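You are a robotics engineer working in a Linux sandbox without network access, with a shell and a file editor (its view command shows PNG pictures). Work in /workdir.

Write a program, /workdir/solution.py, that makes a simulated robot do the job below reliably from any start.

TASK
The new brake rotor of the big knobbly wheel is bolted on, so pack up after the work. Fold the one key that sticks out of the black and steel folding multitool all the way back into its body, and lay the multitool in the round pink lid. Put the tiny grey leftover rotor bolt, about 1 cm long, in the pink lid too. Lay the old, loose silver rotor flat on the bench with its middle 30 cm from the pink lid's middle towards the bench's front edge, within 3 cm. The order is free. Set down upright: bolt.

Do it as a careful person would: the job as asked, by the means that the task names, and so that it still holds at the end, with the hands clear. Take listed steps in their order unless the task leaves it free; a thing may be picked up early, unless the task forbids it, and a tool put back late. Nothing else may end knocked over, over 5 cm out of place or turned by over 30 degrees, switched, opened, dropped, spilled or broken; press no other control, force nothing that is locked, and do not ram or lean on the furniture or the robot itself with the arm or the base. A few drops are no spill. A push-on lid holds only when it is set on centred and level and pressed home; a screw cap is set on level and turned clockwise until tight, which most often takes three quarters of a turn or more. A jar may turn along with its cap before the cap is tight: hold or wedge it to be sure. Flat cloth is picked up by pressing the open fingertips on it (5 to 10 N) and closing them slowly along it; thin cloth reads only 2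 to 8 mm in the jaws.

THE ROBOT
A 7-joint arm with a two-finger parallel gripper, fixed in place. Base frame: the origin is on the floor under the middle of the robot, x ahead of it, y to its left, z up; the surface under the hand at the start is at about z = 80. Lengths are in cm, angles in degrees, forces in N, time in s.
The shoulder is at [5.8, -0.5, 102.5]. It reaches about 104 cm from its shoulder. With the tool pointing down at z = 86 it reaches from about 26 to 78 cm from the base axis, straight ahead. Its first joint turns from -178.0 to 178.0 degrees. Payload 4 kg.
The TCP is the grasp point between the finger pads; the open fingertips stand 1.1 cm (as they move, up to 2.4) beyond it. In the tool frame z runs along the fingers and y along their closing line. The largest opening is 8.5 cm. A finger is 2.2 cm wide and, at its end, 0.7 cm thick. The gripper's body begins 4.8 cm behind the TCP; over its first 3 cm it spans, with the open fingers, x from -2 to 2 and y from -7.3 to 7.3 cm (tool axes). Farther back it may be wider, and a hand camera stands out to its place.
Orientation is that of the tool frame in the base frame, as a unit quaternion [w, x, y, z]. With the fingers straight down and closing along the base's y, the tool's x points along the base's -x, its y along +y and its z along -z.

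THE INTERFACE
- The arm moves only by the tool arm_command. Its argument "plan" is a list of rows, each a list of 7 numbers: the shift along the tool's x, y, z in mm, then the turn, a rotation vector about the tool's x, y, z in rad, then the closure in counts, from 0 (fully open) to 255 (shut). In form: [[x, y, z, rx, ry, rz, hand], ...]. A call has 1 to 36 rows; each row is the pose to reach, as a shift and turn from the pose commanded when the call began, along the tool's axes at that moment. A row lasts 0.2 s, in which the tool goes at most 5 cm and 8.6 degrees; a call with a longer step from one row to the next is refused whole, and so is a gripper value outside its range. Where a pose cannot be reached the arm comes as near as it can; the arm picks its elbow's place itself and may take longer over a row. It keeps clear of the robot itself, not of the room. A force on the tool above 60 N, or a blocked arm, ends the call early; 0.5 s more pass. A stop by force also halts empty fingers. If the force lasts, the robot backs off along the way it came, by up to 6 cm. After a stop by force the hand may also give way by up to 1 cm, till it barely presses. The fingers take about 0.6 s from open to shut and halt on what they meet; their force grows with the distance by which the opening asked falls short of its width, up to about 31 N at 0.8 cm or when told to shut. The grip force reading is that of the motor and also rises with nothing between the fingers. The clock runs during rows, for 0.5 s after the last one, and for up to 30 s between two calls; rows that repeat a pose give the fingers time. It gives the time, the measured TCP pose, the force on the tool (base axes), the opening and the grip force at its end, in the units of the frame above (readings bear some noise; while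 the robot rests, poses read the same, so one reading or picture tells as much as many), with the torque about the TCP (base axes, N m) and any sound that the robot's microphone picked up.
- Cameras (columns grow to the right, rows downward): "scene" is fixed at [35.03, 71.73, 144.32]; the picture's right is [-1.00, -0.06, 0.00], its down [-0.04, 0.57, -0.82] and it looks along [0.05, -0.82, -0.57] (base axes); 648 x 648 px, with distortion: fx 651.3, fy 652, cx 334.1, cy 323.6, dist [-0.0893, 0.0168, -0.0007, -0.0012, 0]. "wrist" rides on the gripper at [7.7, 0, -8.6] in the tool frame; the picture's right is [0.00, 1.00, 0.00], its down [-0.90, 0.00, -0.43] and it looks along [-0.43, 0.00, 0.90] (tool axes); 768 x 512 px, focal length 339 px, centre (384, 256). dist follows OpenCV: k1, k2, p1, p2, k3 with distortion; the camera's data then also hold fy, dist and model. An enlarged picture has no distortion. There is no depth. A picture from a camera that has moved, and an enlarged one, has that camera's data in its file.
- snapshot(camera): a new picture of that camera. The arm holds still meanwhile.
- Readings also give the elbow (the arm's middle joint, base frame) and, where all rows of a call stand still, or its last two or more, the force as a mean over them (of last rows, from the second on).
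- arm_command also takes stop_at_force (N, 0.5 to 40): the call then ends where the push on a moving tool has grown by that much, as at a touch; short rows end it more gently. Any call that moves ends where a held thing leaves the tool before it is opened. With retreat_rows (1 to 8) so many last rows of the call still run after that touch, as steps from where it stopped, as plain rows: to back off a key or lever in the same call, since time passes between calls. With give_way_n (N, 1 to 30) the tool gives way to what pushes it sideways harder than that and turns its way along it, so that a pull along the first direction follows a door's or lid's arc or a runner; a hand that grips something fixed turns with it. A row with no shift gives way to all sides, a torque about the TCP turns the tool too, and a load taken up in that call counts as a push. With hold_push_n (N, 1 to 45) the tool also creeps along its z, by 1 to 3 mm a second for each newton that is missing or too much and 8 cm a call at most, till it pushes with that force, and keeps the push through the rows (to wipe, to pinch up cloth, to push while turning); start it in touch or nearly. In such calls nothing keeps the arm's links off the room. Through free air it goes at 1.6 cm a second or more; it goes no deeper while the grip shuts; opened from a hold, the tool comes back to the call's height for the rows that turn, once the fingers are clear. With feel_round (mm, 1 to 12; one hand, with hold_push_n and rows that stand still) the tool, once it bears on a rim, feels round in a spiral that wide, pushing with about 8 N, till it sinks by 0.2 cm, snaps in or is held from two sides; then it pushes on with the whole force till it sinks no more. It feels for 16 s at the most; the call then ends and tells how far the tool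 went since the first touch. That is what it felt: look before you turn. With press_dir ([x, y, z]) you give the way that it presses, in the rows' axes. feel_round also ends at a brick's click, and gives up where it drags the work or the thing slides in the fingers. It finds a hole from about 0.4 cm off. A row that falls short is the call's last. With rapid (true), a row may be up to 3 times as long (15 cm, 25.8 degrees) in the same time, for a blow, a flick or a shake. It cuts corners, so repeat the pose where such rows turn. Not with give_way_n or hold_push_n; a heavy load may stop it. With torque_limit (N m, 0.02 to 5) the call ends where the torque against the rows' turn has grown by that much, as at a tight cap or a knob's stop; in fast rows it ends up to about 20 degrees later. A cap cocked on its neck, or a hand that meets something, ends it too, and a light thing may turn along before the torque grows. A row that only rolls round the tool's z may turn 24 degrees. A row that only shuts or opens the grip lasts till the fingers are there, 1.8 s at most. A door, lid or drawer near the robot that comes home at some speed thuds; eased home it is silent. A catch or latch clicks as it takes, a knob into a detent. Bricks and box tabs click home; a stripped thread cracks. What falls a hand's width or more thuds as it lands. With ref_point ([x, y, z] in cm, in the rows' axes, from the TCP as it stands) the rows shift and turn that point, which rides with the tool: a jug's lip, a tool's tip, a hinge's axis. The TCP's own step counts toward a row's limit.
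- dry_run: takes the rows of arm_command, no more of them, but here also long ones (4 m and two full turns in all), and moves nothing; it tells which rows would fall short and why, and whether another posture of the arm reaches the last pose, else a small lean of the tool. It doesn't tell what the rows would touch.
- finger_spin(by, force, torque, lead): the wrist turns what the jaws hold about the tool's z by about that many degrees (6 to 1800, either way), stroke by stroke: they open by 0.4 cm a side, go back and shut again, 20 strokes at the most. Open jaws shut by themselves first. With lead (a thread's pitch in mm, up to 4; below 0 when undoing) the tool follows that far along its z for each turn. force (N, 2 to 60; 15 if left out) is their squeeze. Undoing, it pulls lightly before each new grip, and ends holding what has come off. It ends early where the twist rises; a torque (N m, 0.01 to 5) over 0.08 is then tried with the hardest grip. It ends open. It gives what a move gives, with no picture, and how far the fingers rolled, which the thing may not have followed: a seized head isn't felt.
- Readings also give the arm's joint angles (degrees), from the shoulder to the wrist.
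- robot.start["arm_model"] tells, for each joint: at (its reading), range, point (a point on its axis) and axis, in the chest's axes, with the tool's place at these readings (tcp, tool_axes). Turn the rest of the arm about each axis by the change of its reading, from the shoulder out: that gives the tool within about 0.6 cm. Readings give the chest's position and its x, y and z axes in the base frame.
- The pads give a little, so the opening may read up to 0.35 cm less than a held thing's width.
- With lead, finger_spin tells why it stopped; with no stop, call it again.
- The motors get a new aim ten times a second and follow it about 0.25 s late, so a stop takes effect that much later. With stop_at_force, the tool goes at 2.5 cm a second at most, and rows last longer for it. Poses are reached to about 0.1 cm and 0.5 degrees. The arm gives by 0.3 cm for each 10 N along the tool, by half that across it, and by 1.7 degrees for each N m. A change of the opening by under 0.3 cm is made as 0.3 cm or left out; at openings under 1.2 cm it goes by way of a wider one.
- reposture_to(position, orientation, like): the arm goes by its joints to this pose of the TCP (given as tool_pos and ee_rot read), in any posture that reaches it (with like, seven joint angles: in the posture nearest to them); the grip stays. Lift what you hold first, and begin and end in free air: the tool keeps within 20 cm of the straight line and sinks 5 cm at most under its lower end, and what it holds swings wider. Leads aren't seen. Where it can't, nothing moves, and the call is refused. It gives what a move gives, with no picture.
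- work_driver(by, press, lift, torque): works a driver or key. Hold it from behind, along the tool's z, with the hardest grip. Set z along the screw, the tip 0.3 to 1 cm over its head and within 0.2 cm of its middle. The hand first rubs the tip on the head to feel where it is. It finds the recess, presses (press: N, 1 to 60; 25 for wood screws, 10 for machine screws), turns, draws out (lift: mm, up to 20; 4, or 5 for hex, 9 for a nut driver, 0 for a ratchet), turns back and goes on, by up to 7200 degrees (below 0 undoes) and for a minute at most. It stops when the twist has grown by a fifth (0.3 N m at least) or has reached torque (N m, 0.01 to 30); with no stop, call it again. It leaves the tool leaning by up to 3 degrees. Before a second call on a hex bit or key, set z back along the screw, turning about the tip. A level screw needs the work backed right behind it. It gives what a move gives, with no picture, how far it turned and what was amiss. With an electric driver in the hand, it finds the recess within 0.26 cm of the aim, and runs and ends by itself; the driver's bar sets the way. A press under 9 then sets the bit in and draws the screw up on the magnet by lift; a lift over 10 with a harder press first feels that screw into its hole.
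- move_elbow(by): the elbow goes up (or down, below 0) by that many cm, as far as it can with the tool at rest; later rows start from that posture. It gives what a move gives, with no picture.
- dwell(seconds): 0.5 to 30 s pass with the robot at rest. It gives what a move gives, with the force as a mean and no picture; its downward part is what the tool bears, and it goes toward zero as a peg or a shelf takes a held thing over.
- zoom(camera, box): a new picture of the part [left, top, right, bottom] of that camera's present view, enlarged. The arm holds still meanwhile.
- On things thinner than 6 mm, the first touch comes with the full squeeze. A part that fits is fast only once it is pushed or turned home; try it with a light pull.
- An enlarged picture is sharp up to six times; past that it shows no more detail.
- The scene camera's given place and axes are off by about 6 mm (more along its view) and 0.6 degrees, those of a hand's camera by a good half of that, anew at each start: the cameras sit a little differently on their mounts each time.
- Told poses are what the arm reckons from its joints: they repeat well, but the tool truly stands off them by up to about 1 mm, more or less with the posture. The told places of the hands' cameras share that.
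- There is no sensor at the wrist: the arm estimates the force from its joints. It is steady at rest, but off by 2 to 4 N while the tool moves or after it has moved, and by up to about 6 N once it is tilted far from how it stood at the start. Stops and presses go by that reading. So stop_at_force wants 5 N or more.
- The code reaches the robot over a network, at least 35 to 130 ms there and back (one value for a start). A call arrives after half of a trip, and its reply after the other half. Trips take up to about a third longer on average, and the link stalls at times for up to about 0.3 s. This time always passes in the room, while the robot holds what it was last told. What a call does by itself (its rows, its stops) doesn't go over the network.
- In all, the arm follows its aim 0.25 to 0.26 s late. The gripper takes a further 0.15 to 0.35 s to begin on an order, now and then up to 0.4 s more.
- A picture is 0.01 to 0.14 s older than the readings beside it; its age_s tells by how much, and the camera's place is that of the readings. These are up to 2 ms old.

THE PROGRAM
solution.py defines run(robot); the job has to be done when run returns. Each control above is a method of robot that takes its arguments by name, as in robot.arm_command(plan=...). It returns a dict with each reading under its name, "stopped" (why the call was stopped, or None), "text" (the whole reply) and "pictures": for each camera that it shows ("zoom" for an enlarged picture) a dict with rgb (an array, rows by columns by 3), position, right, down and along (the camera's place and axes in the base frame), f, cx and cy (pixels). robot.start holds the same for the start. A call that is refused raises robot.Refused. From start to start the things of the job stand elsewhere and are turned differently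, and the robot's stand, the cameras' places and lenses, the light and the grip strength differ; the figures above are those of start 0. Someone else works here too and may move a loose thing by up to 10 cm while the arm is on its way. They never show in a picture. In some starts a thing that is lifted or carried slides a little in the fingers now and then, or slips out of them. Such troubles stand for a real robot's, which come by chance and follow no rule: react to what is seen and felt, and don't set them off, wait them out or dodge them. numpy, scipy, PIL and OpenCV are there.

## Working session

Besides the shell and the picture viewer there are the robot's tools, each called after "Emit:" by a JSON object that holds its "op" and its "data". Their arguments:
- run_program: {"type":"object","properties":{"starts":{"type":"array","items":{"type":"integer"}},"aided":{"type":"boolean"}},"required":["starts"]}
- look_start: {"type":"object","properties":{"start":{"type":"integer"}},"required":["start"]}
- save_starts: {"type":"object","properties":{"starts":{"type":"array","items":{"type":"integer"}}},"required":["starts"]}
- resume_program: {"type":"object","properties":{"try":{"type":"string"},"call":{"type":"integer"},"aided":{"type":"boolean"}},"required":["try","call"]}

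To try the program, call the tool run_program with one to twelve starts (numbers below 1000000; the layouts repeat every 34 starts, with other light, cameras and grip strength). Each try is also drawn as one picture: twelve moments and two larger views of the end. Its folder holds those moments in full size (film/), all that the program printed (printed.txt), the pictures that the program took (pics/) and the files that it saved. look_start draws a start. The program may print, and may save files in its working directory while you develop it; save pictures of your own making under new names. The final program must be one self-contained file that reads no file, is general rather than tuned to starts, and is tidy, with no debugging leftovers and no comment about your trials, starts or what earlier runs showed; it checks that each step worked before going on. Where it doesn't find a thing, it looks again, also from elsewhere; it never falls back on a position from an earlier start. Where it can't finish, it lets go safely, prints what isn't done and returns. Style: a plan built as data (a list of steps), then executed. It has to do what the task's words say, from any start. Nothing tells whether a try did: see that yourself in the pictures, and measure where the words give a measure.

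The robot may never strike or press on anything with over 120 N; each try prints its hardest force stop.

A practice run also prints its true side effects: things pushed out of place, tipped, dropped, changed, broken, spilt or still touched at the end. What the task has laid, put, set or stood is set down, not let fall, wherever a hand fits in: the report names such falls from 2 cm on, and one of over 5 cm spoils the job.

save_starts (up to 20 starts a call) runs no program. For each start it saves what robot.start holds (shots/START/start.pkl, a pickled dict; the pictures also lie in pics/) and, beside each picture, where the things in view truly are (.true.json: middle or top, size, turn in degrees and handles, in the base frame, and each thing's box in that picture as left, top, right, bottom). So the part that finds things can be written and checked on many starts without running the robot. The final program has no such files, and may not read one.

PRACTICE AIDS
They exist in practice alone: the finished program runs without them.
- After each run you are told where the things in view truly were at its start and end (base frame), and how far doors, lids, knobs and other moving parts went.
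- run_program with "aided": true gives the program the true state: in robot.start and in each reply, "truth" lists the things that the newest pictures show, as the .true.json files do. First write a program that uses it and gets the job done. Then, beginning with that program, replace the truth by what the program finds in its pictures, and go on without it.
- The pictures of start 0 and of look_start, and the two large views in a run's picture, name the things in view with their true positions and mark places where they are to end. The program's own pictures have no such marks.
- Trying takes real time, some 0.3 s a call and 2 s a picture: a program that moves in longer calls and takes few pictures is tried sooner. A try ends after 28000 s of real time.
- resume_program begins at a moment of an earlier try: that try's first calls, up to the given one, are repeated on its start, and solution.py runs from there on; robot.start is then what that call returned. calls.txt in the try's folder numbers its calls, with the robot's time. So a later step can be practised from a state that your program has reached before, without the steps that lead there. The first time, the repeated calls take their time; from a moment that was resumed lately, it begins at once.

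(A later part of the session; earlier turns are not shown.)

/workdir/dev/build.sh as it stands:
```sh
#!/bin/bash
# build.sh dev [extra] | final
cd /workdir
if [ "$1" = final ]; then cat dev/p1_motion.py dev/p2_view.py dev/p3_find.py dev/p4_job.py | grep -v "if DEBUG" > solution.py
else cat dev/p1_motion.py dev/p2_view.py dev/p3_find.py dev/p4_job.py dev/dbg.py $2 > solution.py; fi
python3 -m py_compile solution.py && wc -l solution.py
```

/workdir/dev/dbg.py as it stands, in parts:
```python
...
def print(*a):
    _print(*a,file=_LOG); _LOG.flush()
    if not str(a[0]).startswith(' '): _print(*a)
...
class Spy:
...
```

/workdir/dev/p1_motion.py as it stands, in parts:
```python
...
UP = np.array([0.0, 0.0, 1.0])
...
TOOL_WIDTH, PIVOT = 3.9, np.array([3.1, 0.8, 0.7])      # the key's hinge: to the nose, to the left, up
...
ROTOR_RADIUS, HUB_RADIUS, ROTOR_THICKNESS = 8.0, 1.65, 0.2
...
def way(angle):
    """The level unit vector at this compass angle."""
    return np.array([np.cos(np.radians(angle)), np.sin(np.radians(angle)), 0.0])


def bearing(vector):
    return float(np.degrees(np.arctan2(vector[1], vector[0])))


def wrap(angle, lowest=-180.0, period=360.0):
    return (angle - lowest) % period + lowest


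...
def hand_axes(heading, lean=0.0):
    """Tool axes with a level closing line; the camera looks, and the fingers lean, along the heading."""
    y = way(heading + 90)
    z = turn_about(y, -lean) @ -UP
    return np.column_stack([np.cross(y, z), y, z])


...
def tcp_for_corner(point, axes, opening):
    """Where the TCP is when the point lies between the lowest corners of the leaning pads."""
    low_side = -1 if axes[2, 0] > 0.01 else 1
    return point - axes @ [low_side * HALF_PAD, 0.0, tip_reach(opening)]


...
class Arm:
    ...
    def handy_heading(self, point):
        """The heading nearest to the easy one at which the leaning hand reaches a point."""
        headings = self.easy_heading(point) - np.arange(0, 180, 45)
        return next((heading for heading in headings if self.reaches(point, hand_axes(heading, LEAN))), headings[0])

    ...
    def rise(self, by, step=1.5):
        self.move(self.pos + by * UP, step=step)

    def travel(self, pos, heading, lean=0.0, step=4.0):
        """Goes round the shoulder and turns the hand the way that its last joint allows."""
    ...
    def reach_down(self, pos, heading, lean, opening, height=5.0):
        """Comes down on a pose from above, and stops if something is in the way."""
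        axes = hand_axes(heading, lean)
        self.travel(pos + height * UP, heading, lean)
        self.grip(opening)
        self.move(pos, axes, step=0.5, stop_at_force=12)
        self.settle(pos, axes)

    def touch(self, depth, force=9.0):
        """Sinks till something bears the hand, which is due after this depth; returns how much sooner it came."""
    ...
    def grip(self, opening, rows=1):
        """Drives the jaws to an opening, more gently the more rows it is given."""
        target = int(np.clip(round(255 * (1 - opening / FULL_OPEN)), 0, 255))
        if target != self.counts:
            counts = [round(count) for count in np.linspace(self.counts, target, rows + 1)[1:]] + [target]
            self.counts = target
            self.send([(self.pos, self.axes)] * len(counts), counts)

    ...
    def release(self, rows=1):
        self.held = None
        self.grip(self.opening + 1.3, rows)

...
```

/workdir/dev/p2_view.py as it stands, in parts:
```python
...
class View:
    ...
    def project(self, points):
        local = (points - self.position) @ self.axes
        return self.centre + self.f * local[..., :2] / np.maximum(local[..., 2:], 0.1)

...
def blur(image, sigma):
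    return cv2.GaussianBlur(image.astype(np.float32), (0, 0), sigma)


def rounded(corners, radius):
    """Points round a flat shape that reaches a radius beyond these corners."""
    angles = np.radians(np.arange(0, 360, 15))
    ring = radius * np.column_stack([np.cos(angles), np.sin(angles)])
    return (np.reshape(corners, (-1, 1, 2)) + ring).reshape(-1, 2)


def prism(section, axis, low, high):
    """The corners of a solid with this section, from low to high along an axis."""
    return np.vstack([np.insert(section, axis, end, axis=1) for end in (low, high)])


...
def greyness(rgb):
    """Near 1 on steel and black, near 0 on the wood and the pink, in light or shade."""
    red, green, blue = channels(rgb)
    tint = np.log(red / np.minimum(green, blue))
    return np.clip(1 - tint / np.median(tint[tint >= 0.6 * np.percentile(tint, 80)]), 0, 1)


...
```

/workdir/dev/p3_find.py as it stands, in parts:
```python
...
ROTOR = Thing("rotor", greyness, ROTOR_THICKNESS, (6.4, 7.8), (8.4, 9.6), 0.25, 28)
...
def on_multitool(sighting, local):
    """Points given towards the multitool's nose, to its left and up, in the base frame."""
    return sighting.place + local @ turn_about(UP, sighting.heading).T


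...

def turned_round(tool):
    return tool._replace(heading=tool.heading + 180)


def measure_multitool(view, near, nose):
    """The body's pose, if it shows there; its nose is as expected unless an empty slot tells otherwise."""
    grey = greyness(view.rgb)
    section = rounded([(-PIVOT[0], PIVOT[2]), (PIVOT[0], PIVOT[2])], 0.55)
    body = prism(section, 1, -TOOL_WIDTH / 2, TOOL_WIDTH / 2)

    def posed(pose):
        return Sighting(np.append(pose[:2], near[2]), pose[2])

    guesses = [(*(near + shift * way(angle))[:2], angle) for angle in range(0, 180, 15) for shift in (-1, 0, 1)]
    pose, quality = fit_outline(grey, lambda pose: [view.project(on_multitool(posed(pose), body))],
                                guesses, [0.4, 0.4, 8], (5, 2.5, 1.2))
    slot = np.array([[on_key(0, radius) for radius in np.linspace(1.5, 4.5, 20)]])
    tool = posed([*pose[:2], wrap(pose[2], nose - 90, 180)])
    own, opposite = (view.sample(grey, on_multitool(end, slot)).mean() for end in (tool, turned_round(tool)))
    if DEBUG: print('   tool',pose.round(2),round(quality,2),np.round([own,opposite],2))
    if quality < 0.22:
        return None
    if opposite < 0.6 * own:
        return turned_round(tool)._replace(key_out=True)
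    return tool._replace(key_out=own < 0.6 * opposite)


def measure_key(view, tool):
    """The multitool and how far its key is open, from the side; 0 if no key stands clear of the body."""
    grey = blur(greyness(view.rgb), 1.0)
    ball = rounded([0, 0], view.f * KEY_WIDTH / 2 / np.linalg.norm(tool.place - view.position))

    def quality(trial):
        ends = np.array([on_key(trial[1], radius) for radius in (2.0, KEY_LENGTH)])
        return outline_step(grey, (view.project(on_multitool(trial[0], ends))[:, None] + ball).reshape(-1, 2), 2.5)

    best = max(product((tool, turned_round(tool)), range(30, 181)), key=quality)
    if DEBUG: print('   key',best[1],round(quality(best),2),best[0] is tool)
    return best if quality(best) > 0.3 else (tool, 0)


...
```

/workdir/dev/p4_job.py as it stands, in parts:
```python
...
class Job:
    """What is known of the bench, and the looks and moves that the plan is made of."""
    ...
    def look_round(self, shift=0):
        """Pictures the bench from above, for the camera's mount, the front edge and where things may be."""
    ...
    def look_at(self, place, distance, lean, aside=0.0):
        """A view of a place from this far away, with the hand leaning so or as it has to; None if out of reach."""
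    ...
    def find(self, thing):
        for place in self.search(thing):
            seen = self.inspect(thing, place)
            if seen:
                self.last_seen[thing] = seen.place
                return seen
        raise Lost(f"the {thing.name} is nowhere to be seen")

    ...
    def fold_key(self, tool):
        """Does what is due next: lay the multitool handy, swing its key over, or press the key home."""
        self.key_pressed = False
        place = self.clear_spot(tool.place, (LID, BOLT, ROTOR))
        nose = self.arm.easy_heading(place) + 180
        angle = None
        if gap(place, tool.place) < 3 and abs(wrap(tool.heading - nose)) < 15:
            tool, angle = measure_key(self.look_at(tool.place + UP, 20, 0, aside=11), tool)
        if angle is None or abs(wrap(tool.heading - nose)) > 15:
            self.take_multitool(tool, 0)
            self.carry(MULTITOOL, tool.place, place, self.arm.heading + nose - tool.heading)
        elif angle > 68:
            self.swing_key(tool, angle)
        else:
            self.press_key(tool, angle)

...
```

View /workdir/tmp/m.png

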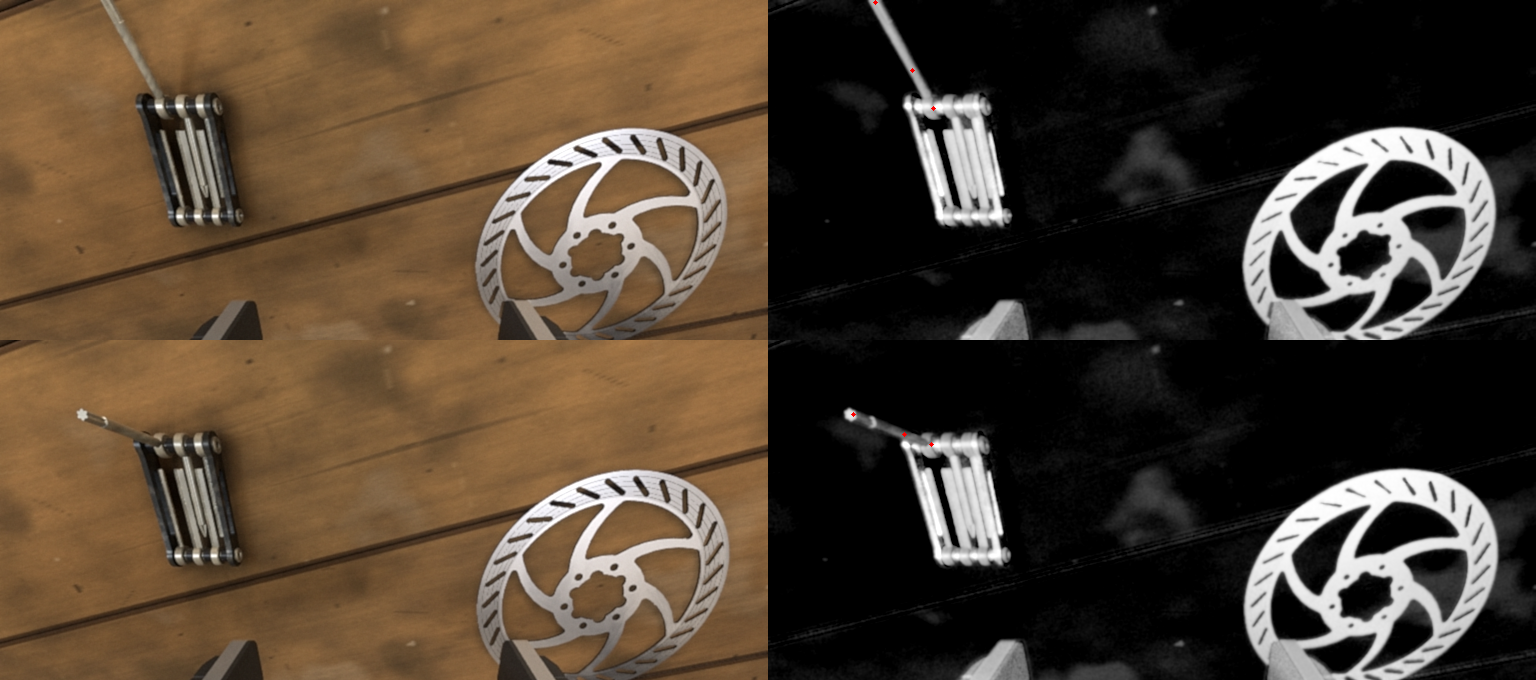

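```bash
cd /workdir; python3 - <<'E'
s=open('dev/p3_find.py').read()
s=s.replace('''def turned_round(tool):''','''def tool_body(radius, width):
    return prism(rounded([(-PIVOT[0], PIVOT[2]), (PIVOT[0], PIVOT[2])], radius), 1, -width / 2, width / 2)


def turned_round(tool):''')
s=s.replace('''    section = rounded([(-PIVOT[0], PIVOT[2]), (PIVOT[0], PIVOT[2])], 0.55)
    body = prism(section, 1, -TOOL_WIDTH / 2, TOOL_WIDTH / 2)
''','''    body = tool_body(0.55, TOOL_WIDTH)
''')
s=s.replace('''    grey = blur(greyness(view.rgb), 1.0)
''','''    grey = greyness(view.rgb)
    body = view.project(on_multitool(tool, tool_body(0.9, TOOL_WIDTH + 0.5)))
    grey = blur(cv2.fillConvexPoly(grey, cv2.convexHull(body.astype(np.int32)), 0), 1.0)
''')
s=s.replace('''    best = max(product((tool, turned_round(tool)), range(30, 181)), key=quality)''','''    best = max(product([tool] if tool.key_out else [tool, turned_round(tool)], range(30, 181)), key=quality)''')
s=s.replace("return best if quality(best) > 0.3 else (tool, 0)","return best if tool.key_out or quality(best) > 0.12 else (tool, 0)")
open('dev/p3_find.py','w').write(s)
s=open('dev/p4_job.py').read()
s=s.replace("self.look_at(tool.place + UP, 20, 0, aside=11)","self.look_at(on_multitool(tool, PIVOT), 20, 0, aside=12)")
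open('dev/p4_job.py','w').write(s)
E
cat > dev/x1.py <<'E'

def run(robot):
    robot=Spy(robot); job=Job(robot); arm=job.arm; job.look_round(); rng=np.random.default_rng(1)
    V=[dict(L=25,up=.23,t=5.95,rows=1),dict(L=25,up=.23,t=5.95,rows=3),dict(L=25,up=.1,t=5.95,rows=1),dict(L=25,up=.1,t=4.8,rows=1),
       dict(L=15,up=.23,t=5.95,rows=1),dict(L=15,up=.1,t=5.95,rows=1),dict(L=25,up=.23,t=5.6,rows=1),dict(L=25,up=.0,t=5.95,rows=1)]
    home=job.find(ROTOR).place; home=home-6*job.inward
    for rep in range(3):
      for v in V:
        rotor=job.find(ROTOR); L=v['L']
        heading = arm.handy_heading(rotor.place)-rng.uniform(0,15); axes = hand_axes(heading, L)
        side = -axes[:, 1] if axes[:, 1] @ job.inward > 0 else axes[:, 1]
        width = ROTOR_RADIUS - HUB_RADIUS
        corner = rotor.place + (HUB_RADIUS + width / 2) * side
        arm.reach_down(tcp_for_corner(corner + 0.6 * UP, axes, width + 1.1), heading, L, width + 1.1)
        arm.touch(0.6); z0=arm.pos[2]
        if v['up']: arm.rise(v['up'])
        arm.grip(width + 0.3); f1=robot.last['wrist_force'][2]
        arm.grip(v['t'],v['rows']); s=f"{v} rel {wrap(bearing(side)-robot.T['slotted brake rotor']['yaw'],0,60):.0f} F {f1} {robot.last['wrist_force'][2]} dz {arm.pos[2]-z0:.2f} op {arm.opening} gf {arm.squeeze}"
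        ok='miss'
        if arm.opening>6.1:
            arm.held=arm.opening
            try:
                arm.rise(1.0,step=0.3); p=arm.pos.copy(); d=home-rotor.place; d[2]=0
                arm.travel(p+d+12*way(bearing(job.inward)-90),heading,L,step=2.5); arm.travel(p+d,heading,L,step=2.5); job.last_seen[ROTOR]=home
                s+=f" op2 {arm.opening} tilt {robot.T['slotted brake rotor']['tilt']}"; arm.touch(0.9); ok='OK'
            except Trouble: ok='slip'
        arm.release(); arm.rise(5)
        print(' X',ok,s)
E
dev/build.sh dev dev/x1.py
```

```text
915 solution.py
```

Emit:
{"op": "run_program", "data": {"starts": [11,8], "aided": true}}

```text
start 11: the program ran to its end; ended at 810 s after 485 calls; force stops 0; side effects: none; picture: runs/015_start11/film.png
truly, at the start (base frame, cm): star key middle [39.5, 33.5, 81.4], turned to 152.0 degrees (shut 0.0, open 180.0); folding multitool middle [35.9, 30.9, 80.7], turned 25.0 degrees; pink lid top [73.8, 34.5, 80.2], turned -45.0 degrees; spare bolt middle [53.0, 10.3, 80.5], turned -71.0 degrees; slotted brake rotor middle [32.6, 59.2, 80.1], turned -39.0 degrees; front bench boards top [28.3, 35.4, 80.0], turned -45.0 degrees; three millimetre key middle [38.2, 30.5, 80.7], turned to -0.0 degrees (shut 0.0, open 180.0); four millimetre key middle [34.8, 29.5, 80.7], turned to -0.0 degrees (shut 0.0, open 180.0); cross-head key middle [37.6, 31.4, 80.7], turned to -0.0 degrees (shut 0.0, open 180.0); five millimetre key middle [34.6, 30.6, 80.7], turned to -0.0 degrees (shut 0.0, open 180.0)
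truly, at the end (base frame, cm): star key middle [39.5, 33.5, 81.4], turned to 152.0 degrees (shut 0.0, open 180.0); folding multitool middle [35.9, 30.9, 80.7], turned 25.0 degrees; pink lid top [73.8, 34.5, 80.2], turned -45.0 degrees; slotted brake rotor middle [28.4, 55.0, 80.1], turned -37.0 degrees; cross-head key middle [37.6, 31.4, 80.7], turned to -0.0 degrees (shut 0.0, open 180.0); three millimetre key middle [38.2, 30.5, 80.7], turned to -0.0 degrees (shut 0.0, open 180.0); four millimetre key middle [34.8, 29.5, 80.7], turned to -0.0 degrees (shut 0.0, open 180.0); rotor bolt middle [58.0, 66.5, 115.4], turned -43.0 degrees; rotor bolt middle [57.6, 67.6, 117.3], turned -43.0 degrees; wavy brake rotor middle [59.1, 66.0, 117.3], turned -43.0 degrees; rotor bolt middle [58.8, 67.1, 119.1], turned -43.0 degrees
truly, parts that move: star key turns from 0 (shut) to 180 (open) degrees: 152 at the start, 152 to 152 on the way, 152 at the end; three millimetre key turns from 0 (shut) to 180 (open) degrees: -0 at the start, -0 to -0 on the way, -0 at the end; four millimetre key turns from 0 (shut) to 180 (open) degrees: -0 at the start, -0 to -0 on the way, -0 at the end; cross-head key turns from 0 (shut) to 180 (open) degrees: -0 at the start, -0 to -0 on the way, -0 at the end; five millimetre key turns from 0 (shut) to 180 (open) degrees: -0 at the start, -0 to -0 on the way, -0 at the end; thinnest hex key turns from 0 (shut) to 180 (open) degrees: -0 at the start, -0 to -0 on the way, -0 at the end; mountain bike axle turns from 0 (shut) to 360 (open) degrees: -0 at the start, -0 to -0 on the way, -0 at the end

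start 8: the program ran to its end; ended at 742 s after 448 calls; force stops 0; side effects: none; picture: runs/015_start8/film.png
truly, at the start (base frame, cm): star key middle [46.0, -24.6, 81.4], turned to 152.0 degrees (shut 0.0, open 180.0); folding multitool middle [48.5, -20.9, 80.7], turned -135.0 degrees; pink lid top [71.6, -27.8, 80.2], turned -90.0 degrees; spare bolt middle [33.6, -34.6, 80.5], turned -26.0 degrees; slotted brake rotor middle [58.4, 21.0, 80.1], turned 23.0 degrees; front bench boards top [40.0, 5.0, 80.0], turned -90.0 degrees; cross-head key middle [47.1, -22.0, 80.7], turned to -0.0 degrees (shut 0.0, open 180.0); five millimetre key middle [49.6, -20.2, 80.7], turned to -0.0 degrees (shut 0.0, open 180.0); four millimetre key middle [49.0, -19.2, 80.7], turned to -0.0 degrees (shut 0.0, open 180.0); thinnest hex key middle [51.0, -20.3, 80.7], turned to -0.0 degrees (shut 0.0, open 180.0)
truly, at the end (base frame, cm): star key middle [46.0, -24.6, 81.4], turned to 152.0 degrees (shut 0.0, open 180.0); folding multitool middle [48.5, -20.9, 80.7], turned -135.0 degrees; pink lid top [71.6, -27.8, 80.2], turned -90.0 degrees; slotted brake rotor middle [52.4, 20.9, 80.1], turned 28.0 degrees; four millimetre key middle [49.0, -19.2, 80.7], turned to -0.0 degrees (shut 0.0, open 180.0); five millimetre key middle [49.6, -20.2, 80.7], turned to -0.0 degrees (shut 0.0, open 180.0); thinnest hex key middle [51.0, -20.3, 80.7], turned to -0.0 degrees (shut 0.0, open 180.0); cross-head key middle [47.1, -22.0, 80.7], turned to -0.0 degrees (shut 0.0, open 180.0); rotor bolt middle [83.0, 6.0, 115.4], turned -88.0 degrees; rotor bolt middle [83.1, 3.8, 115.3], turned -88.0 degrees; wavy brake rotor middle [83.4, 4.9, 117.3], turned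 -88.0 degrees
truly, parts that move: star key turns from 0 (shut) to 180 (open) degrees: 152 at the start, 152 to 152 on the way, 152 at the end; cross-head key turns from 0 (shut) to 180 (open) degrees: -0 at the start, -0 to -0 on the way, -0 at the end; five millimetre key turns from 0 (shut) to 180 (open) degrees: -0 at the start, -0 to -0 on the way, -0 at the end; four millimetre key turns from 0 (shut) to 180 (open) degrees: -0 at the start, -0 to -0 on the way, -0 at the end; thinnest hex key turns from 0 (shut) to 180 (open) degrees: -0 at the start, -0 to -0 on the way, -0 at the end; three millimetre key turns from 0 (shut) to 180 (open) degrees: -0 at the start, -0 to -0 on the way, -0 at the end; mountain bike axle turns from 0 (shut) to 360 (open) degrees: -0 at the start, -0 to -0 on the way, -0 at the end
```

```bash
cd /workdir; grep "^ X" runs/015_start11/dbg.txt; echo; grep "^ X" runs/015_start8/dbg.txt; cat dev/x1.py
```

```text
 X OK {'L': 25, 'up': 0.23, 't': 5.95, 'rows': 1} rel 51 F -0.5 3.4 dz 0.31 op 6.27 gf 17.3 op2 6.27 tilt 1
 X miss {'L': 25, 'up': 0.23, 't': 5.95, 'rows': 3} rel 47 F 1.5 6.9 dz 0.57 op 5.63 gf 2.7
 X miss {'L': 25, 'up': 0.1, 't': 5.95, 'rows': 1} rel 59 F 3.5 3.2 dz 0.61 op 5.57 gf 1.1
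 X miss {'L': 25, 'up': 0.1, 't': 4.8, 'rows': 1} rel 47 F 2.8 10.2 dz 0.75 op 4.86 gf 2.4
 X slip {'L': 15, 'up': 0.23, 't': 5.95, 'rows': 1} rel 56 F 0.3 0.7 dz 0.30 op 6.24 gf 17.7
 X OK {'L': 15, 'up': 0.1, 't': 5.95, 'rows': 1} rel 53 F 2.8 4.3 dz 0.35 op 6.27 gf 16.7 op2 6.27 tilt 0
 X miss {'L': 25, 'up': 0.23, 't': 5.6, 'rows': 1} rel 47 F 2.7 2.7 dz 0.54 op 5.6 gf 0.2
 X OK {'L': 25, 'up': 0.0, 't': 5.95, 'rows': 1} rel 54 F 3.3 4.9 dz 0.27 op 6.27 gf 16.5 op2 6.27 tilt 0
 X OK {'L': 25, 'up': 0.23, 't': 5.95, 'rows': 1} rel 51 F 2.2 4.3 dz 0.34 op 6.27 gf 17.0 op2 6.02 tilt 0
 X miss {'L': 25, 'up': 0.23, 't': 5.95, 'rows': 3} rel 60 F -0.2 3.4 dz 0.50 op 6.05 gf 0.5
 X slip {'L': 25, 'up': 0.1, 't': 5.95, 'rows': 1} rel 49 F 4.7 6.2 dz 0.33 op 6.27 gf 18.1
 X OK {'L': 25, 'up': 0.1, 't': 4.8, 'rows': 1} rel 52 F 5.0 5.3 dz 0.32 op 6.27 gf 29.0 op2 6.27 tilt 0
 X slip {'L': 15, 'up': 0.23, 't': 5.95, 'rows': 1} rel 55 F 1.1 1.9 dz 0.35 op 6.27 gf 18.7
 X miss {'L': 15, 'up': 0.1, 't': 5.95, 'rows': 1} rel 45 F 2.3 8.1 dz 0.53 op 5.82 gf 6.2
 X OK {'L': 25, 'up': 0.23, 't': 5.6, 'rows': 1} rel 52 F 1.0 2.7 dz 0.34 op 6.27 gf 28.2 op2 6.27 tilt 0
 X OK {'L': 25, 'up': 0.0, 't': 5.95, 'rows': 1} rel 53 F 5.2 7.3 dz 0.31 op 6.27 gf 16.9 op2 6.27 tilt 0
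 X OK {'L': 25, 'up': 0.23, 't': 5.95, 'rows': 1} rel 58 F 1.2 2.7 dz 0.17 op 6.34 gf 19.2 op2 6.34 tilt 0
 X OK {'L': 25, 'up': 0.23, 't': 5.95, 'rows': 3} rel 54 F 1.1 2.3 dz 0.32 op 6.27 gf 18.1 op2 6.27 tilt 1
 X OK {'L': 25, 'up': 0.1, 't': 5.95, 'rows': 1} rel 57 F 1.6 5.9 dz 0.35 op 6.34 gf 17.4 op2 6.34 tilt 1
 X OK {'L': 25, 'up': 0.1, 't': 4.8, 'rows': 1} rel 56 F 3.9 5.1 dz 0.32 op 6.27 gf 28.9 op2 6.27 tilt 0
 X slip {'L': 15, 'up': 0.23, 't': 5.95, 'rows': 1} rel 49 F 1.8 7.4 dz 0.40 op 6.14 gf 16.9 op2 6.11 tilt 0
 X OK {'L': 15, 'up': 0.1, 't': 5.95, 'rows': 1} rel 57 F 2.5 5.0 dz 0.34 op 6.27 gf 17.2 op2 6.27 tilt 0
 X OK {'L': 25, 'up': 0.23, 't': 5.6, 'rows': 1} rel 54 F 2.8 2.3 dz 0.28 op 6.27 gf 28.1 op2 6.27 tilt 0
 X miss {'L': 25, 'up': 0.0, 't': 5.95, 'rows': 1} rel 45 F 5.5 2.7 dz 0.48 op 6.02 gf 0.7

 X miss {'L': 25, 'up': 0.23, 't': 5.95, 'rows': 1} rel 6 F 0.4 1.5 dz 0.31 op 6.07 gf 1.9
 X OK {'L': 25, 'up': 0.23, 't': 5.95, 'rows': 3} rel 60 F 0.1 4.4 dz 0.33 op 6.28 gf 20.3 op2 6.28 tilt 0
 X miss {'L': 25, 'up': 0.1, 't': 5.95, 'rows': 1} rel 14 F 3.0 2.0 dz 0.52 op 6.05 gf 0.8
 X OK {'L': 25, 'up': 0.1, 't': 4.8, 'rows': 1} rel 2 F 2.5 8.2 dz 0.32 op 6.28 gf 20.7 op2 6.28 tilt 0
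 X miss {'L': 15, 'up': 0.23, 't': 5.95, 'rows': 1} rel 11 F 1.6 0.8 dz 0.64 op 5.96 gf 0.0
 X miss {'L': 15, 'up': 0.1, 't': 5.95, 'rows': 1} rel 9 F 4.7 0.6 dz 0.70 op 6.0 gf 0.0
 X miss {'L': 25, 'up': 0.23, 't': 5.6, 'rows': 1} rel 1 F 4.3 4.6 dz 0.67 op 5.29 gf 0.6
 X slip {'L': 25, 'up': 0.0, 't': 5.95, 'rows': 1} rel 8 F 5.9 7.7 dz 0.38 op 6.23 gf 20.2
 X OK {'L': 25, 'up': 0.23, 't': 5.95, 'rows': 1} rel 6 F 0.8 2.9 dz 0.38 op 6.23 gf 4.5 op2 6.0 tilt 0
 X OK {'L': 25, 'up': 0.23, 't': 5.95, 'rows': 3} rel 14 F 1.3 3.2 dz 0.33 op 6.23 gf 3.8 op2 6.0 tilt 0
 X OK {'L': 25, 'up': 0.1, 't': 5.95, 'rows': 1} rel 2 F 1.7 5.9 dz 0.34 op 6.28 gf 20.4 op2 6.28 tilt 0
 X slip {'L': 25, 'up': 0.1, 't': 4.8, 'rows': 1} rel 5 F 3.8 7.4 dz 0.36 op 6.33 gf 20.8
 X miss {'L': 15, 'up': 0.23, 't': 5.95, 'rows': 1} rel 8 F -0.5 5.7 dz 0.49 op 6.07 gf 1.0
 X OK {'L': 15, 'up': 0.1, 't': 5.95, 'rows': 1} rel 1 F 5.8 10.1 dz 0.39 op 6.28 gf 21.1 op2 6.28 tilt 0
 X miss {'L': 25, 'up': 0.23, 't': 5.6, 'rows': 1} rel 9 F 1.4 7.2 dz 0.61 op 5.8 gf 3.3
 X miss {'L': 25, 'up': 0.0, 't': 5.95, 'rows': 1} rel 6 F 3.5 2.3 dz 0.48 op 6.05 gf 0.1
 X OK {'L': 25, 'up': 0.23, 't': 5.95, 'rows': 1} rel 11 F -1.1 5.2 dz 0.45 op 6.12 gf 0.8 op2 6.05 tilt 0
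 X miss {'L': 25, 'up': 0.23, 't': 5.95, 'rows': 3} rel 8 F 0.0 -0.7 dz 0.53 op 6.05 gf 0.1
 X miss {'L': 25, 'up': 0.1, 't': 5.95, 'rows': 1} rel 10 F 1.8 4.8 dz 0.46 op 6.05 gf 0.1
 X miss {'L': 25, 'up': 0.1, 't': 4.8, 'rows': 1} rel 10 F 4.1 11.7 dz 0.70 op 4.97 gf 2.3
 X slip {'L': 15, 'up': 0.23, 't': 5.95, 'rows': 1} rel 1 F 2.9 4.0 dz 0.35 op 6.28 gf 20.0
 X OK {'L': 15, 'up': 0.1, 't': 5.95, 'rows': 1} rel 57 F 3.7 5.0 dz 0.33 op 6.28 gf 20.4 op2 6.28 tilt 0
 X miss {'L': 25, 'up': 0.23, 't': 5.6, 'rows': 1} rel 4 F -0.4 4.6 dz 0.55 op 5.68 gf 1.6
 X OK {'L': 25, 'up': 0.0, 't': 5.95, 'rows': 1} rel 57 F 8.4 10.0 dz 0.33 op 6.28 gf 21.1 op2 6.28 tilt 1

def run(robot):
    robot=Spy(robot); job=Job(robot); arm=job.arm; job.look_round(); rng=np.random.default_rng(1)
    V=[dict(L=25,up=.23,t=5.95,rows=1),dict(L=25,up=.23,t=5.95,rows=3),dict(L=25,up=.1,t=5.95,rows=1),dict(L=25,up=.1,t=4.8,rows=1),
       dict(L=15,up=.23,t=5.95,rows=1),dict(L=15,up=.1,t=5.95,rows=1),dict(L=25,up=.23,t=5.6,rows=1),dict(L=25,up=.0,t=5.95,rows=1)]
    home=job.find(ROTOR).place; home=home-6*job.inward
    for rep in range(3):
      for v in V:
        rotor=job.find(ROTOR); L=v['L']
        heading = arm.handy_heading(rotor.place)-rng.uniform(0,15); axes = hand_axes(heading, L)
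        side = -axes[:, 1] if axes[:, 1] @ job.inward > 0 else axes[:, 1]
        width = ROTOR_RADIUS - HUB_RADIUS
        corner = rotor.place + (HUB_RADIUS + width / 2) * side
        arm.reach_down(tcp_for_corner(corner + 0.6 * UP, axes, width + 1.1), heading, L, width + 1.1)
        arm.touch(0.6); z0=arm.pos[2]
        if v['up']: arm.rise(v['up'])
        arm.grip(width + 0.3); f1=robot.last['wrist_force'][2]
        arm.grip(v['t'],v['rows']); s=f"{v} rel {wrap(bearing(side)-robot.T['slotted brake rotor']['yaw'],0,60):.0f} F {f1} {robot.last['wrist_force'][2]} dz {arm.pos[2]-z0:.2f} op {arm.opening} gf {arm.squeeze}"
        ok='miss'
        if arm.opening>6.1:
            arm.held=arm.opening
            try:
                arm.rise(1.0,step=0.3); p=arm.pos.copy(); d=home-rotor.place; d[2]=0
                arm.travel(p+d+12*way(bearing(job.inward)-90),heading,L,step=2.5); arm.travel(p+d,heading,L,step=2.5); job.last_seen[ROTOR]=home
                s+=f" op2 {arm.opening} tilt {robot.T['slotted brake rotor']['tilt']}"; arm.touch(0.9); ok='OK'
            except Trouble: ok='slip'
        arm.release(); arm.rise(5)
        print(' X',ok,s)
```

```bash
cd /workdir; cat dev/p1_motion.py dev/p2_view.py
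```

```text
"""Pack up after a rotor change: fold the multitool, put it and the spare bolt into the pink lid,
and lay the old rotor 30 cm in front of the lid.  Lengths are in cm, angles in degrees."""

from collections import namedtuple
from itertools import product

import cv2
import numpy as np
from scipy.ndimage import map_coordinates
from scipy.optimize import least_squares, minimize
from scipy.spatial.transform import Rotation

UP = np.array([0.0, 0.0, 1.0])
BENCH_Z = 80.0

# The hand and its camera.
FULL_OPEN = 8.5
HALF_PAD = 1.1
PAD_CORNER = 0.4
CAMERA_IN_TOOL = np.array([7.7, 0.0, -8.6])
CAMERA_PITCH = 25.6
FINGER_SLOPE = 0.07     # rays that point further down the picture may meet the fingers
AIM_PITCH = 11.0        # a thing is looked at this far ahead of the fingers' direction
WRIST_TO_TCP = 31.0
WRIST_REACH = (26.0, 71.0)
EASY_TWIST = -15.0      # heading, from the arm's own direction, that the last joint still likes
LEAN = 25.0             # reaches the lid, and brings a corner of each pad down to the bench
CARRY = 2.4

# The things.
LID_RADIUS, LID_RIM, LID_FLOOR = 9.75, 1.2, 0.2
TOOL_WIDTH, PIVOT = 3.9, np.array([3.1, 0.8, 0.7])      # the key's hinge: to the nose, to the left, up
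KEY_LENGTH, KEY_WIDTH = 4.8, 0.45
BOLT_HEIGHT, HEAD_HEIGHT, HEAD_WIDTH, LYING_TILT = 1.1, 0.9, 0.9, 75.0
ROTOR_RADIUS, HUB_RADIUS, ROTOR_THICKNESS = 8.0, 1.65, 0.2
ROTOR_FROM_LID = 30.0


class Trouble(Exception):
    """A step did not go as planned; it may be tried again."""


class Lost(Trouble):
    """A thing cannot be found, so there is no use in trying again."""


# ---------------------------------------------------------------- geometry

def way(angle):
    """The level unit vector at this compass angle."""
    return np.array([np.cos(np.radians(angle)), np.sin(np.radians(angle)), 0.0])


def bearing(vector):
    return float(np.degrees(np.arctan2(vector[1], vector[0])))


def wrap(angle, lowest=-180.0, period=360.0):
    return (angle - lowest) % period + lowest


def at_height(point, height):
    """The point straight over or under this one, so high above the bench."""
    return np.array([point[0], point[1], BENCH_Z + height])


def gap(a, b):
    """The level distance between two points."""
    return float(np.hypot(a[0] - b[0], a[1] - b[1]))


def turn_about(axis, angle):
    return Rotation.from_rotvec(np.asarray(axis) * np.radians(angle)).as_matrix()


def hand_axes(heading, lean=0.0):
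    """Tool axes with a level closing line; the camera looks, and the fingers lean, along the heading."""
    y = way(heading + 90)
    z = turn_about(y, -lean) @ -UP
    return np.column_stack([np.cross(y, z), y, z])


def tip_reach(opening):
    """How far the fingertips stand beyond the TCP; they swing out on links as they close."""
    return 1.1 + 0.92 * (np.sqrt(5.71 ** 2 - (opening / 2 - 0.49) ** 2) - 4.3)


def tcp_for_corner(point, axes, opening):
    """Where the TCP is when the point lies between the lowest corners of the leaning pads."""
    low_side = -1 if axes[2, 0] > 0.01 else 1
    return point - axes @ [low_side * HALF_PAD, 0.0, tip_reach(opening)]


# ---------------------------------------------------------------- the arm

class Arm:
    """Straight, guarded and checked moves on top of arm_command."""

    def __init__(self, robot):
        self.robot = robot
        self.counts = 0
        self.held = None        # the opening while a thing is held
        self.shoulder = np.add(robot.start["chest position"], robot.start["arm_model"]["point"][1])
        self.note(robot.start)

    def note(self, reply):
        w, x, y, z = reply["ee_rot"]
        self.pos = np.array(reply["tool_pos"], float)
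        self.axes = Rotation.from_quat([x, y, z, w]).as_matrix()
        self.opening = reply["opening"]
        self.squeeze = reply["grasp_force"]
        self.joints = reply["joint angles"]
        return reply["stopped"]

    @property
    def heading(self):
        return bearing(self.axes[:, 1]) - 90

    @property
    def lean(self):
        return float(np.degrees(np.arctan2(self.axes[:, 2] @ way(self.heading), -self.axes[2, 2])))

    def outward(self, point):
        return bearing(point - self.shoulder)

    def easy_heading(self, point):
        return self.outward(point) + EASY_TWIST

    def either_way(self, point, heading):
        """This heading or its opposite, whichever the last joint reaches more easily."""
        return wrap(heading, self.outward(point) - 172, 180)

    def reaches(self, pos, axes):
        return WRIST_REACH[0] < np.linalg.norm(pos - WRIST_TO_TCP * axes[:, 2] - self.shoulder) < WRIST_REACH[1]

    def handy_heading(self, point):
        """The heading nearest to the easy one at which the leaning hand reaches a point."""
        headings = self.easy_heading(point) - np.arange(0, 180, 45)
        return next((heading for heading in headings if self.reaches(point, hand_axes(heading, LEAN))), headings[0])

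    def send(self, poses, counts=None, **options):
        """One call through these poses; returns why it was stopped, if it was."""
        counts = counts or [self.counts] * len(poses)
        plan = [[*map(float, self.axes.T @ (pos - self.pos) * 10),
                 *map(float, Rotation.from_matrix(self.axes.T @ axes).as_rotvec()), int(count)]
                for (pos, axes), count in zip(poses, counts)]
        return self.note(self.robot.arm_command(plan=plan, **options))

    def check_load(self):
        if self.held is not None and abs(self.opening - self.held) > 0.4:
            self.held = None
            raise Trouble("it slipped out of the fingers")

    def follow(self, poses, **options):
        """Runs through the poses; a lost load or a hand that falls short raises Trouble."""
        for first in range(0, len(poses), 36):
            part = poses[first:first + 36]
            stopped = self.send(part, **options)
            self.check_load()
            miss = np.linalg.norm(self.pos - part[-1][0])
            twist = np.degrees(Rotation.from_matrix(self.axes.T @ part[-1][1]).magnitude())
            if miss > 0.8 or twist > 3:
                raise Trouble(f"the hand fell short by {miss:.1f} cm ({stopped or 'out of reach'})")

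    def line(self, pos, axes, step):
        turn = Rotation.from_matrix(self.axes.T @ axes).as_rotvec()
        rows = int(max(np.linalg.norm(pos - self.pos) / step, np.degrees(np.linalg.norm(turn)) / 7)) + 1
        return [(self.pos + (pos - self.pos) * share, self.axes @ Rotation.from_rotvec(turn * share).as_matrix())
                for share in np.arange(1, rows + 1) / rows]

    def move(self, pos, axes=None, step=3.0, **options):
        self.follow(self.line(pos, self.axes if axes is None else axes, step), **options)

    def rise(self, by, step=1.5):
        self.move(self.pos + by * UP, step=step)

    def travel(self, pos, heading, lean=0.0, step=4.0):
        """Goes round the shoulder and turns the hand the way that its last joint allows."""
        def polar(point, facing, leaning):
            twist = wrap(facing - self.outward(point), -320)
            return np.array([gap(point, self.shoulder), self.outward(point), point[2], twist, leaning])

        start, end = polar(self.pos, self.heading, self.lean), polar(pos, heading, lean)
        change = end - start
        length = np.linalg.norm([change[0], np.radians(change[1]) * max(start[0], end[0]), change[2]])
        rows = int(max(length / step, np.hypot(change[1] + change[3], change[4]) / 7)) + 1
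        poses = []
        for share in np.arange(1, rows + 1) / rows:
            radius, angle, z, twist, leaning = start + change * share
            poses.append((at_height(self.shoulder + radius * way(angle), z - BENCH_Z),
                          hand_axes(angle + twist, leaning)))
        self.follow(poses)

    def settle(self, pos, axes, within=0.05):
        """Works off what joint friction has left of the way to a pose."""
        for _ in range(4):
            if np.linalg.norm(self.pos - pos) < within:
                break
            self.move(pos, axes)

    def reach_down(self, pos, heading, lean, opening, height=5.0):
        """Comes down on a pose from above, and stops if something is in the way."""
        axes = hand_axes(heading, lean)
        self.travel(pos + height * UP, heading, lean)
        self.grip(opening)
        self.move(pos, axes, step=0.5, stop_at_force=12)
        self.settle(pos, axes)

    def touch(self, depth, force=9.0):
        """Sinks till something bears the hand, which is due after this depth; returns how much sooner it came."""
        due, axes = self.pos - depth * UP, self.axes
        for _ in range(6):
            before = self.pos[2]
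            lowest = np.append(due[:2], min(before, due[2]) - 0.45)
            poses = self.line(lowest, axes, 0.05)[:36]
            stopped = self.send(poses, stop_at_force=force)
            self.check_load()
            lag = self.pos[2] - poses[-1][0][2]
            if stopped and self.pos[2] > before - 0.05:
                break
            if not stopped and lag > 0.28:
                self.send([(self.pos + lag * UP, self.axes)])
                break
        return self.pos[2] - due[2]

    def grip(self, opening, rows=1):
        """Drives the jaws to an opening, more gently the more rows it is given."""
        target = int(np.clip(round(255 * (1 - opening / FULL_OPEN)), 0, 255))
        if target != self.counts:
            counts = [round(count) for count in np.linspace(self.counts, target, rows + 1)[1:]] + [target]
            self.counts = target
            self.send([(self.pos, self.axes)] * len(counts), counts)

    def take(self, narrowest, widest, rows=1):
        """Closes on a thing and checks that it has a width between these two."""
        self.grip(narrowest - 1.0, rows)
        if not narrowest < self.opening < widest or self.squeeze < 5:
            raise Trouble(f"the fingers missed it and read {self.opening:.1f} cm")
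        self.held = self.opening

    def release(self, rows=1):
        self.held = None
        self.grip(self.opening + 1.3, rows)

    def stand_up(self):
        """Takes a high, elbow-up posture with the last joint well inside its range."""
        self.move(at_height(self.pos, 31))
        angle = self.outward(self.pos)
        x, y, z, w = Rotation.from_matrix(hand_axes(angle - 90)).as_quat()
        self.note(self.robot.reposture_to(
            position=list(map(float, at_height(self.shoulder + 42 * way(angle), 31))),
            orientation=list(map(float, (w, x, y, z))), like=[angle, 15, 0, 80, 0, 85, 90]))



# ---------------------------------------------------------------- pictures

class View:
    """A picture of the hand camera, with the camera's true place on its mount worked in."""

    def __init__(self, picture, mount):
        self.rgb = picture["rgb"]
        told = np.column_stack([picture["right"], picture["down"], picture["along"]])
        self.position = picture["position"] + told @ mount[:3]
        self.axes = told @ turn_about(UP, mount[3])
        self.f = picture["f"]
        self.centre = np.array([picture["cx"], picture["cy"]]) - 0.5
        self.size = np.array(picture["rgb"].shape[1::-1])

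    def project(self, points):
        local = (points - self.position) @ self.axes
        return self.centre + self.f * local[..., :2] / np.maximum(local[..., 2:], 0.1)

    def locate(self, pixels, height):
        """Where the rays through these pixels come down to a height above the bench."""
        slopes = (pixels - self.centre) / self.f
        rays = np.concatenate([slopes, np.ones_like(slopes[..., :1])], -1) @ self.axes.T
        return self.position + rays * (BENCH_Z + height - self.position[2]) / rays[..., 2:]

    def shows(self, points):
        """Whether the points lie in the picture, clear of the fingers."""
        pixels = self.project(points)
        inside = ((pixels > 0) & (pixels < self.size - 1)).all(-1)
        return inside & ((pixels[..., 1] - self.centre[1]) / self.f < FINGER_SLOPE)

    def sample(self, image, points):
        pixels = self.project(points).astype(np.float32)
        return cv2.remap(image, pixels, None, cv2.INTER_LINEAR, borderMode=cv2.BORDER_REPLICATE)


def grid(middle, half, step, height=0.0):
    """Points of a level square, as seen from above with x to the right."""
    offsets = np.arange(-round(half / step), round(half / step) + 1) * step
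    x, y = np.meshgrid(middle[0] + offsets, middle[1] + offsets)
    return np.dstack([x, y, np.full_like(x, BENCH_Z + height)])


def blur(image, sigma):
    return cv2.GaussianBlur(image.astype(np.float32), (0, 0), sigma)


def rounded(corners, radius):
    """Points round a flat shape that reaches a radius beyond these corners."""
    angles = np.radians(np.arange(0, 360, 15))
    ring = radius * np.column_stack([np.cos(angles), np.sin(angles)])
    return (np.reshape(corners, (-1, 1, 2)) + ring).reshape(-1, 2)


def prism(section, axis, low, high):
    """The corners of a solid with this section, from low to high along an axis."""
    return np.vstack([np.insert(section, axis, end, axis=1) for end in (low, high)])


def outline_step(image, pixels, reach):
    """By how much the image is higher just inside than just outside the hull of these pixels."""
    hull = cv2.convexHull(pixels.astype(np.float32))[:, 0]
    sides = np.roll(hull, -1, 0) - hull
    ends = np.cumsum(np.linalg.norm(sides, axis=1))
    along = (np.arange(160) + 0.5) / 160 * ends[-1]
    index = np.searchsorted(ends, along)
    forward = sides[index] / np.linalg.norm(sides[index], axis=1, keepdims=True)
    points = hull[index] + sides[index] - forward * (ends[index] - along)[:, None]
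    outward = reach * forward[:, ::-1] * [1, -1]
    inner, outer = (map_coordinates(image, (points + sign * outward).T[::-1], order=1, mode="nearest")
                    for sign in (-1, 1))
    return float(np.mean(inner - outer))


def fit_outline(image, parts, guesses, steps, scales):
    """The pose at which the outlines of parts(pose) follow the image best, and how well they do."""
    for scale in scales:
        soft = blur(image, scale)

        def cost(pose):
            return -np.mean([outline_step(soft, part, 1.5 * scale) for part in parts(pose)])

        first = min(np.array(guesses, float), key=cost)
        simplex = first + np.vstack([np.zeros(len(steps)), np.diag(steps)]) * scale / scales[0]
        best = minimize(cost, first, method="Nelder-Mead", options={"initial_simplex": simplex, "xatol": 0.01})
        guesses = [best.x]
    return best.x, -best.fun


def channels(rgb):
    return np.moveaxis(blur(rgb, 0.8) + 5, 2, 0)


def woodiness(rgb):
    """Near 1 where a picture shows lit wood, near 0 where it shows something grey or dark."""
    red, _, blue = channels(rgb)
    return np.min([warmth / np.percentile(warmth, 80) for warmth in (red - blue, np.log(red / blue))], axis=0)


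def greyness(rgb):
    """Near 1 on steel and black, near 0 on the wood and the pink, in light or shade."""
    red, green, blue = channels(rgb)
    tint = np.log(red / np.minimum(green, blue))
    return np.clip(1 - tint / np.median(tint[tint >= 0.6 * np.percentile(tint, 80)]), 0, 1)


def pinkness(rgb):
    red, green, blue = channels(rgb)
    return np.clip(np.log(red * blue / green ** 2) / 0.7, 0, 1)


def fit_mount(pictures):
    """The camera's shift and roll on its mount, from where the open fingers hide the wood."""
    wood = np.max([woodiness(picture["rgb"]) for picture in pictures], axis=0)
    fine, corner = 4, np.array([190, 250])
    window = cv2.resize(wood[corner[1]:420, corner[0]:-corner[0]], None, fx=fine, fy=fine)
    _, blobs, stats, _ = cv2.connectedComponentsWithStats((window < 0.55).astype(np.uint8))
    fingers = 1 + np.argsort(stats[1:, cv2.CC_STAT_AREA])[-2:]
    hand = corner + (np.argwhere(np.isin(blobs, fingers))[:, ::-1] + 0.5) / fine - 0.5
    right, down, along = (turn_about(way(90), -CAMERA_PITCH) @ turn_about(UP, 90)).T
    in_tool = dict(pictures[0], position=CAMERA_IN_TOOL, right=right, down=down, along=along)
    face = rounded([(x, tip_reach(FULL_OPEN) - PAD_CORNER) for x in (PAD_CORNER - HALF_PAD, HALF_PAD - PAD_CORNER)], PAD_CORNER)
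    pads = prism(face, 1, -FULL_OPEN / 2, FULL_OPEN / 2)

    def tops_and_inner_edges(pixels):
        left, right = pixels[pixels[:, 0] < in_tool["cx"]], pixels[pixels[:, 0] > in_tool["cx"]]
        return np.array([left[:, 1].min(), right[:, 1].min(), left[:, 0].max(), right[:, 0].min()])

    seen = tops_and_inner_edges(hand)
    return least_squares(lambda mount: tops_and_inner_edges(View(in_tool, mount).project(pads)) - seen, np.zeros(4)).x
```

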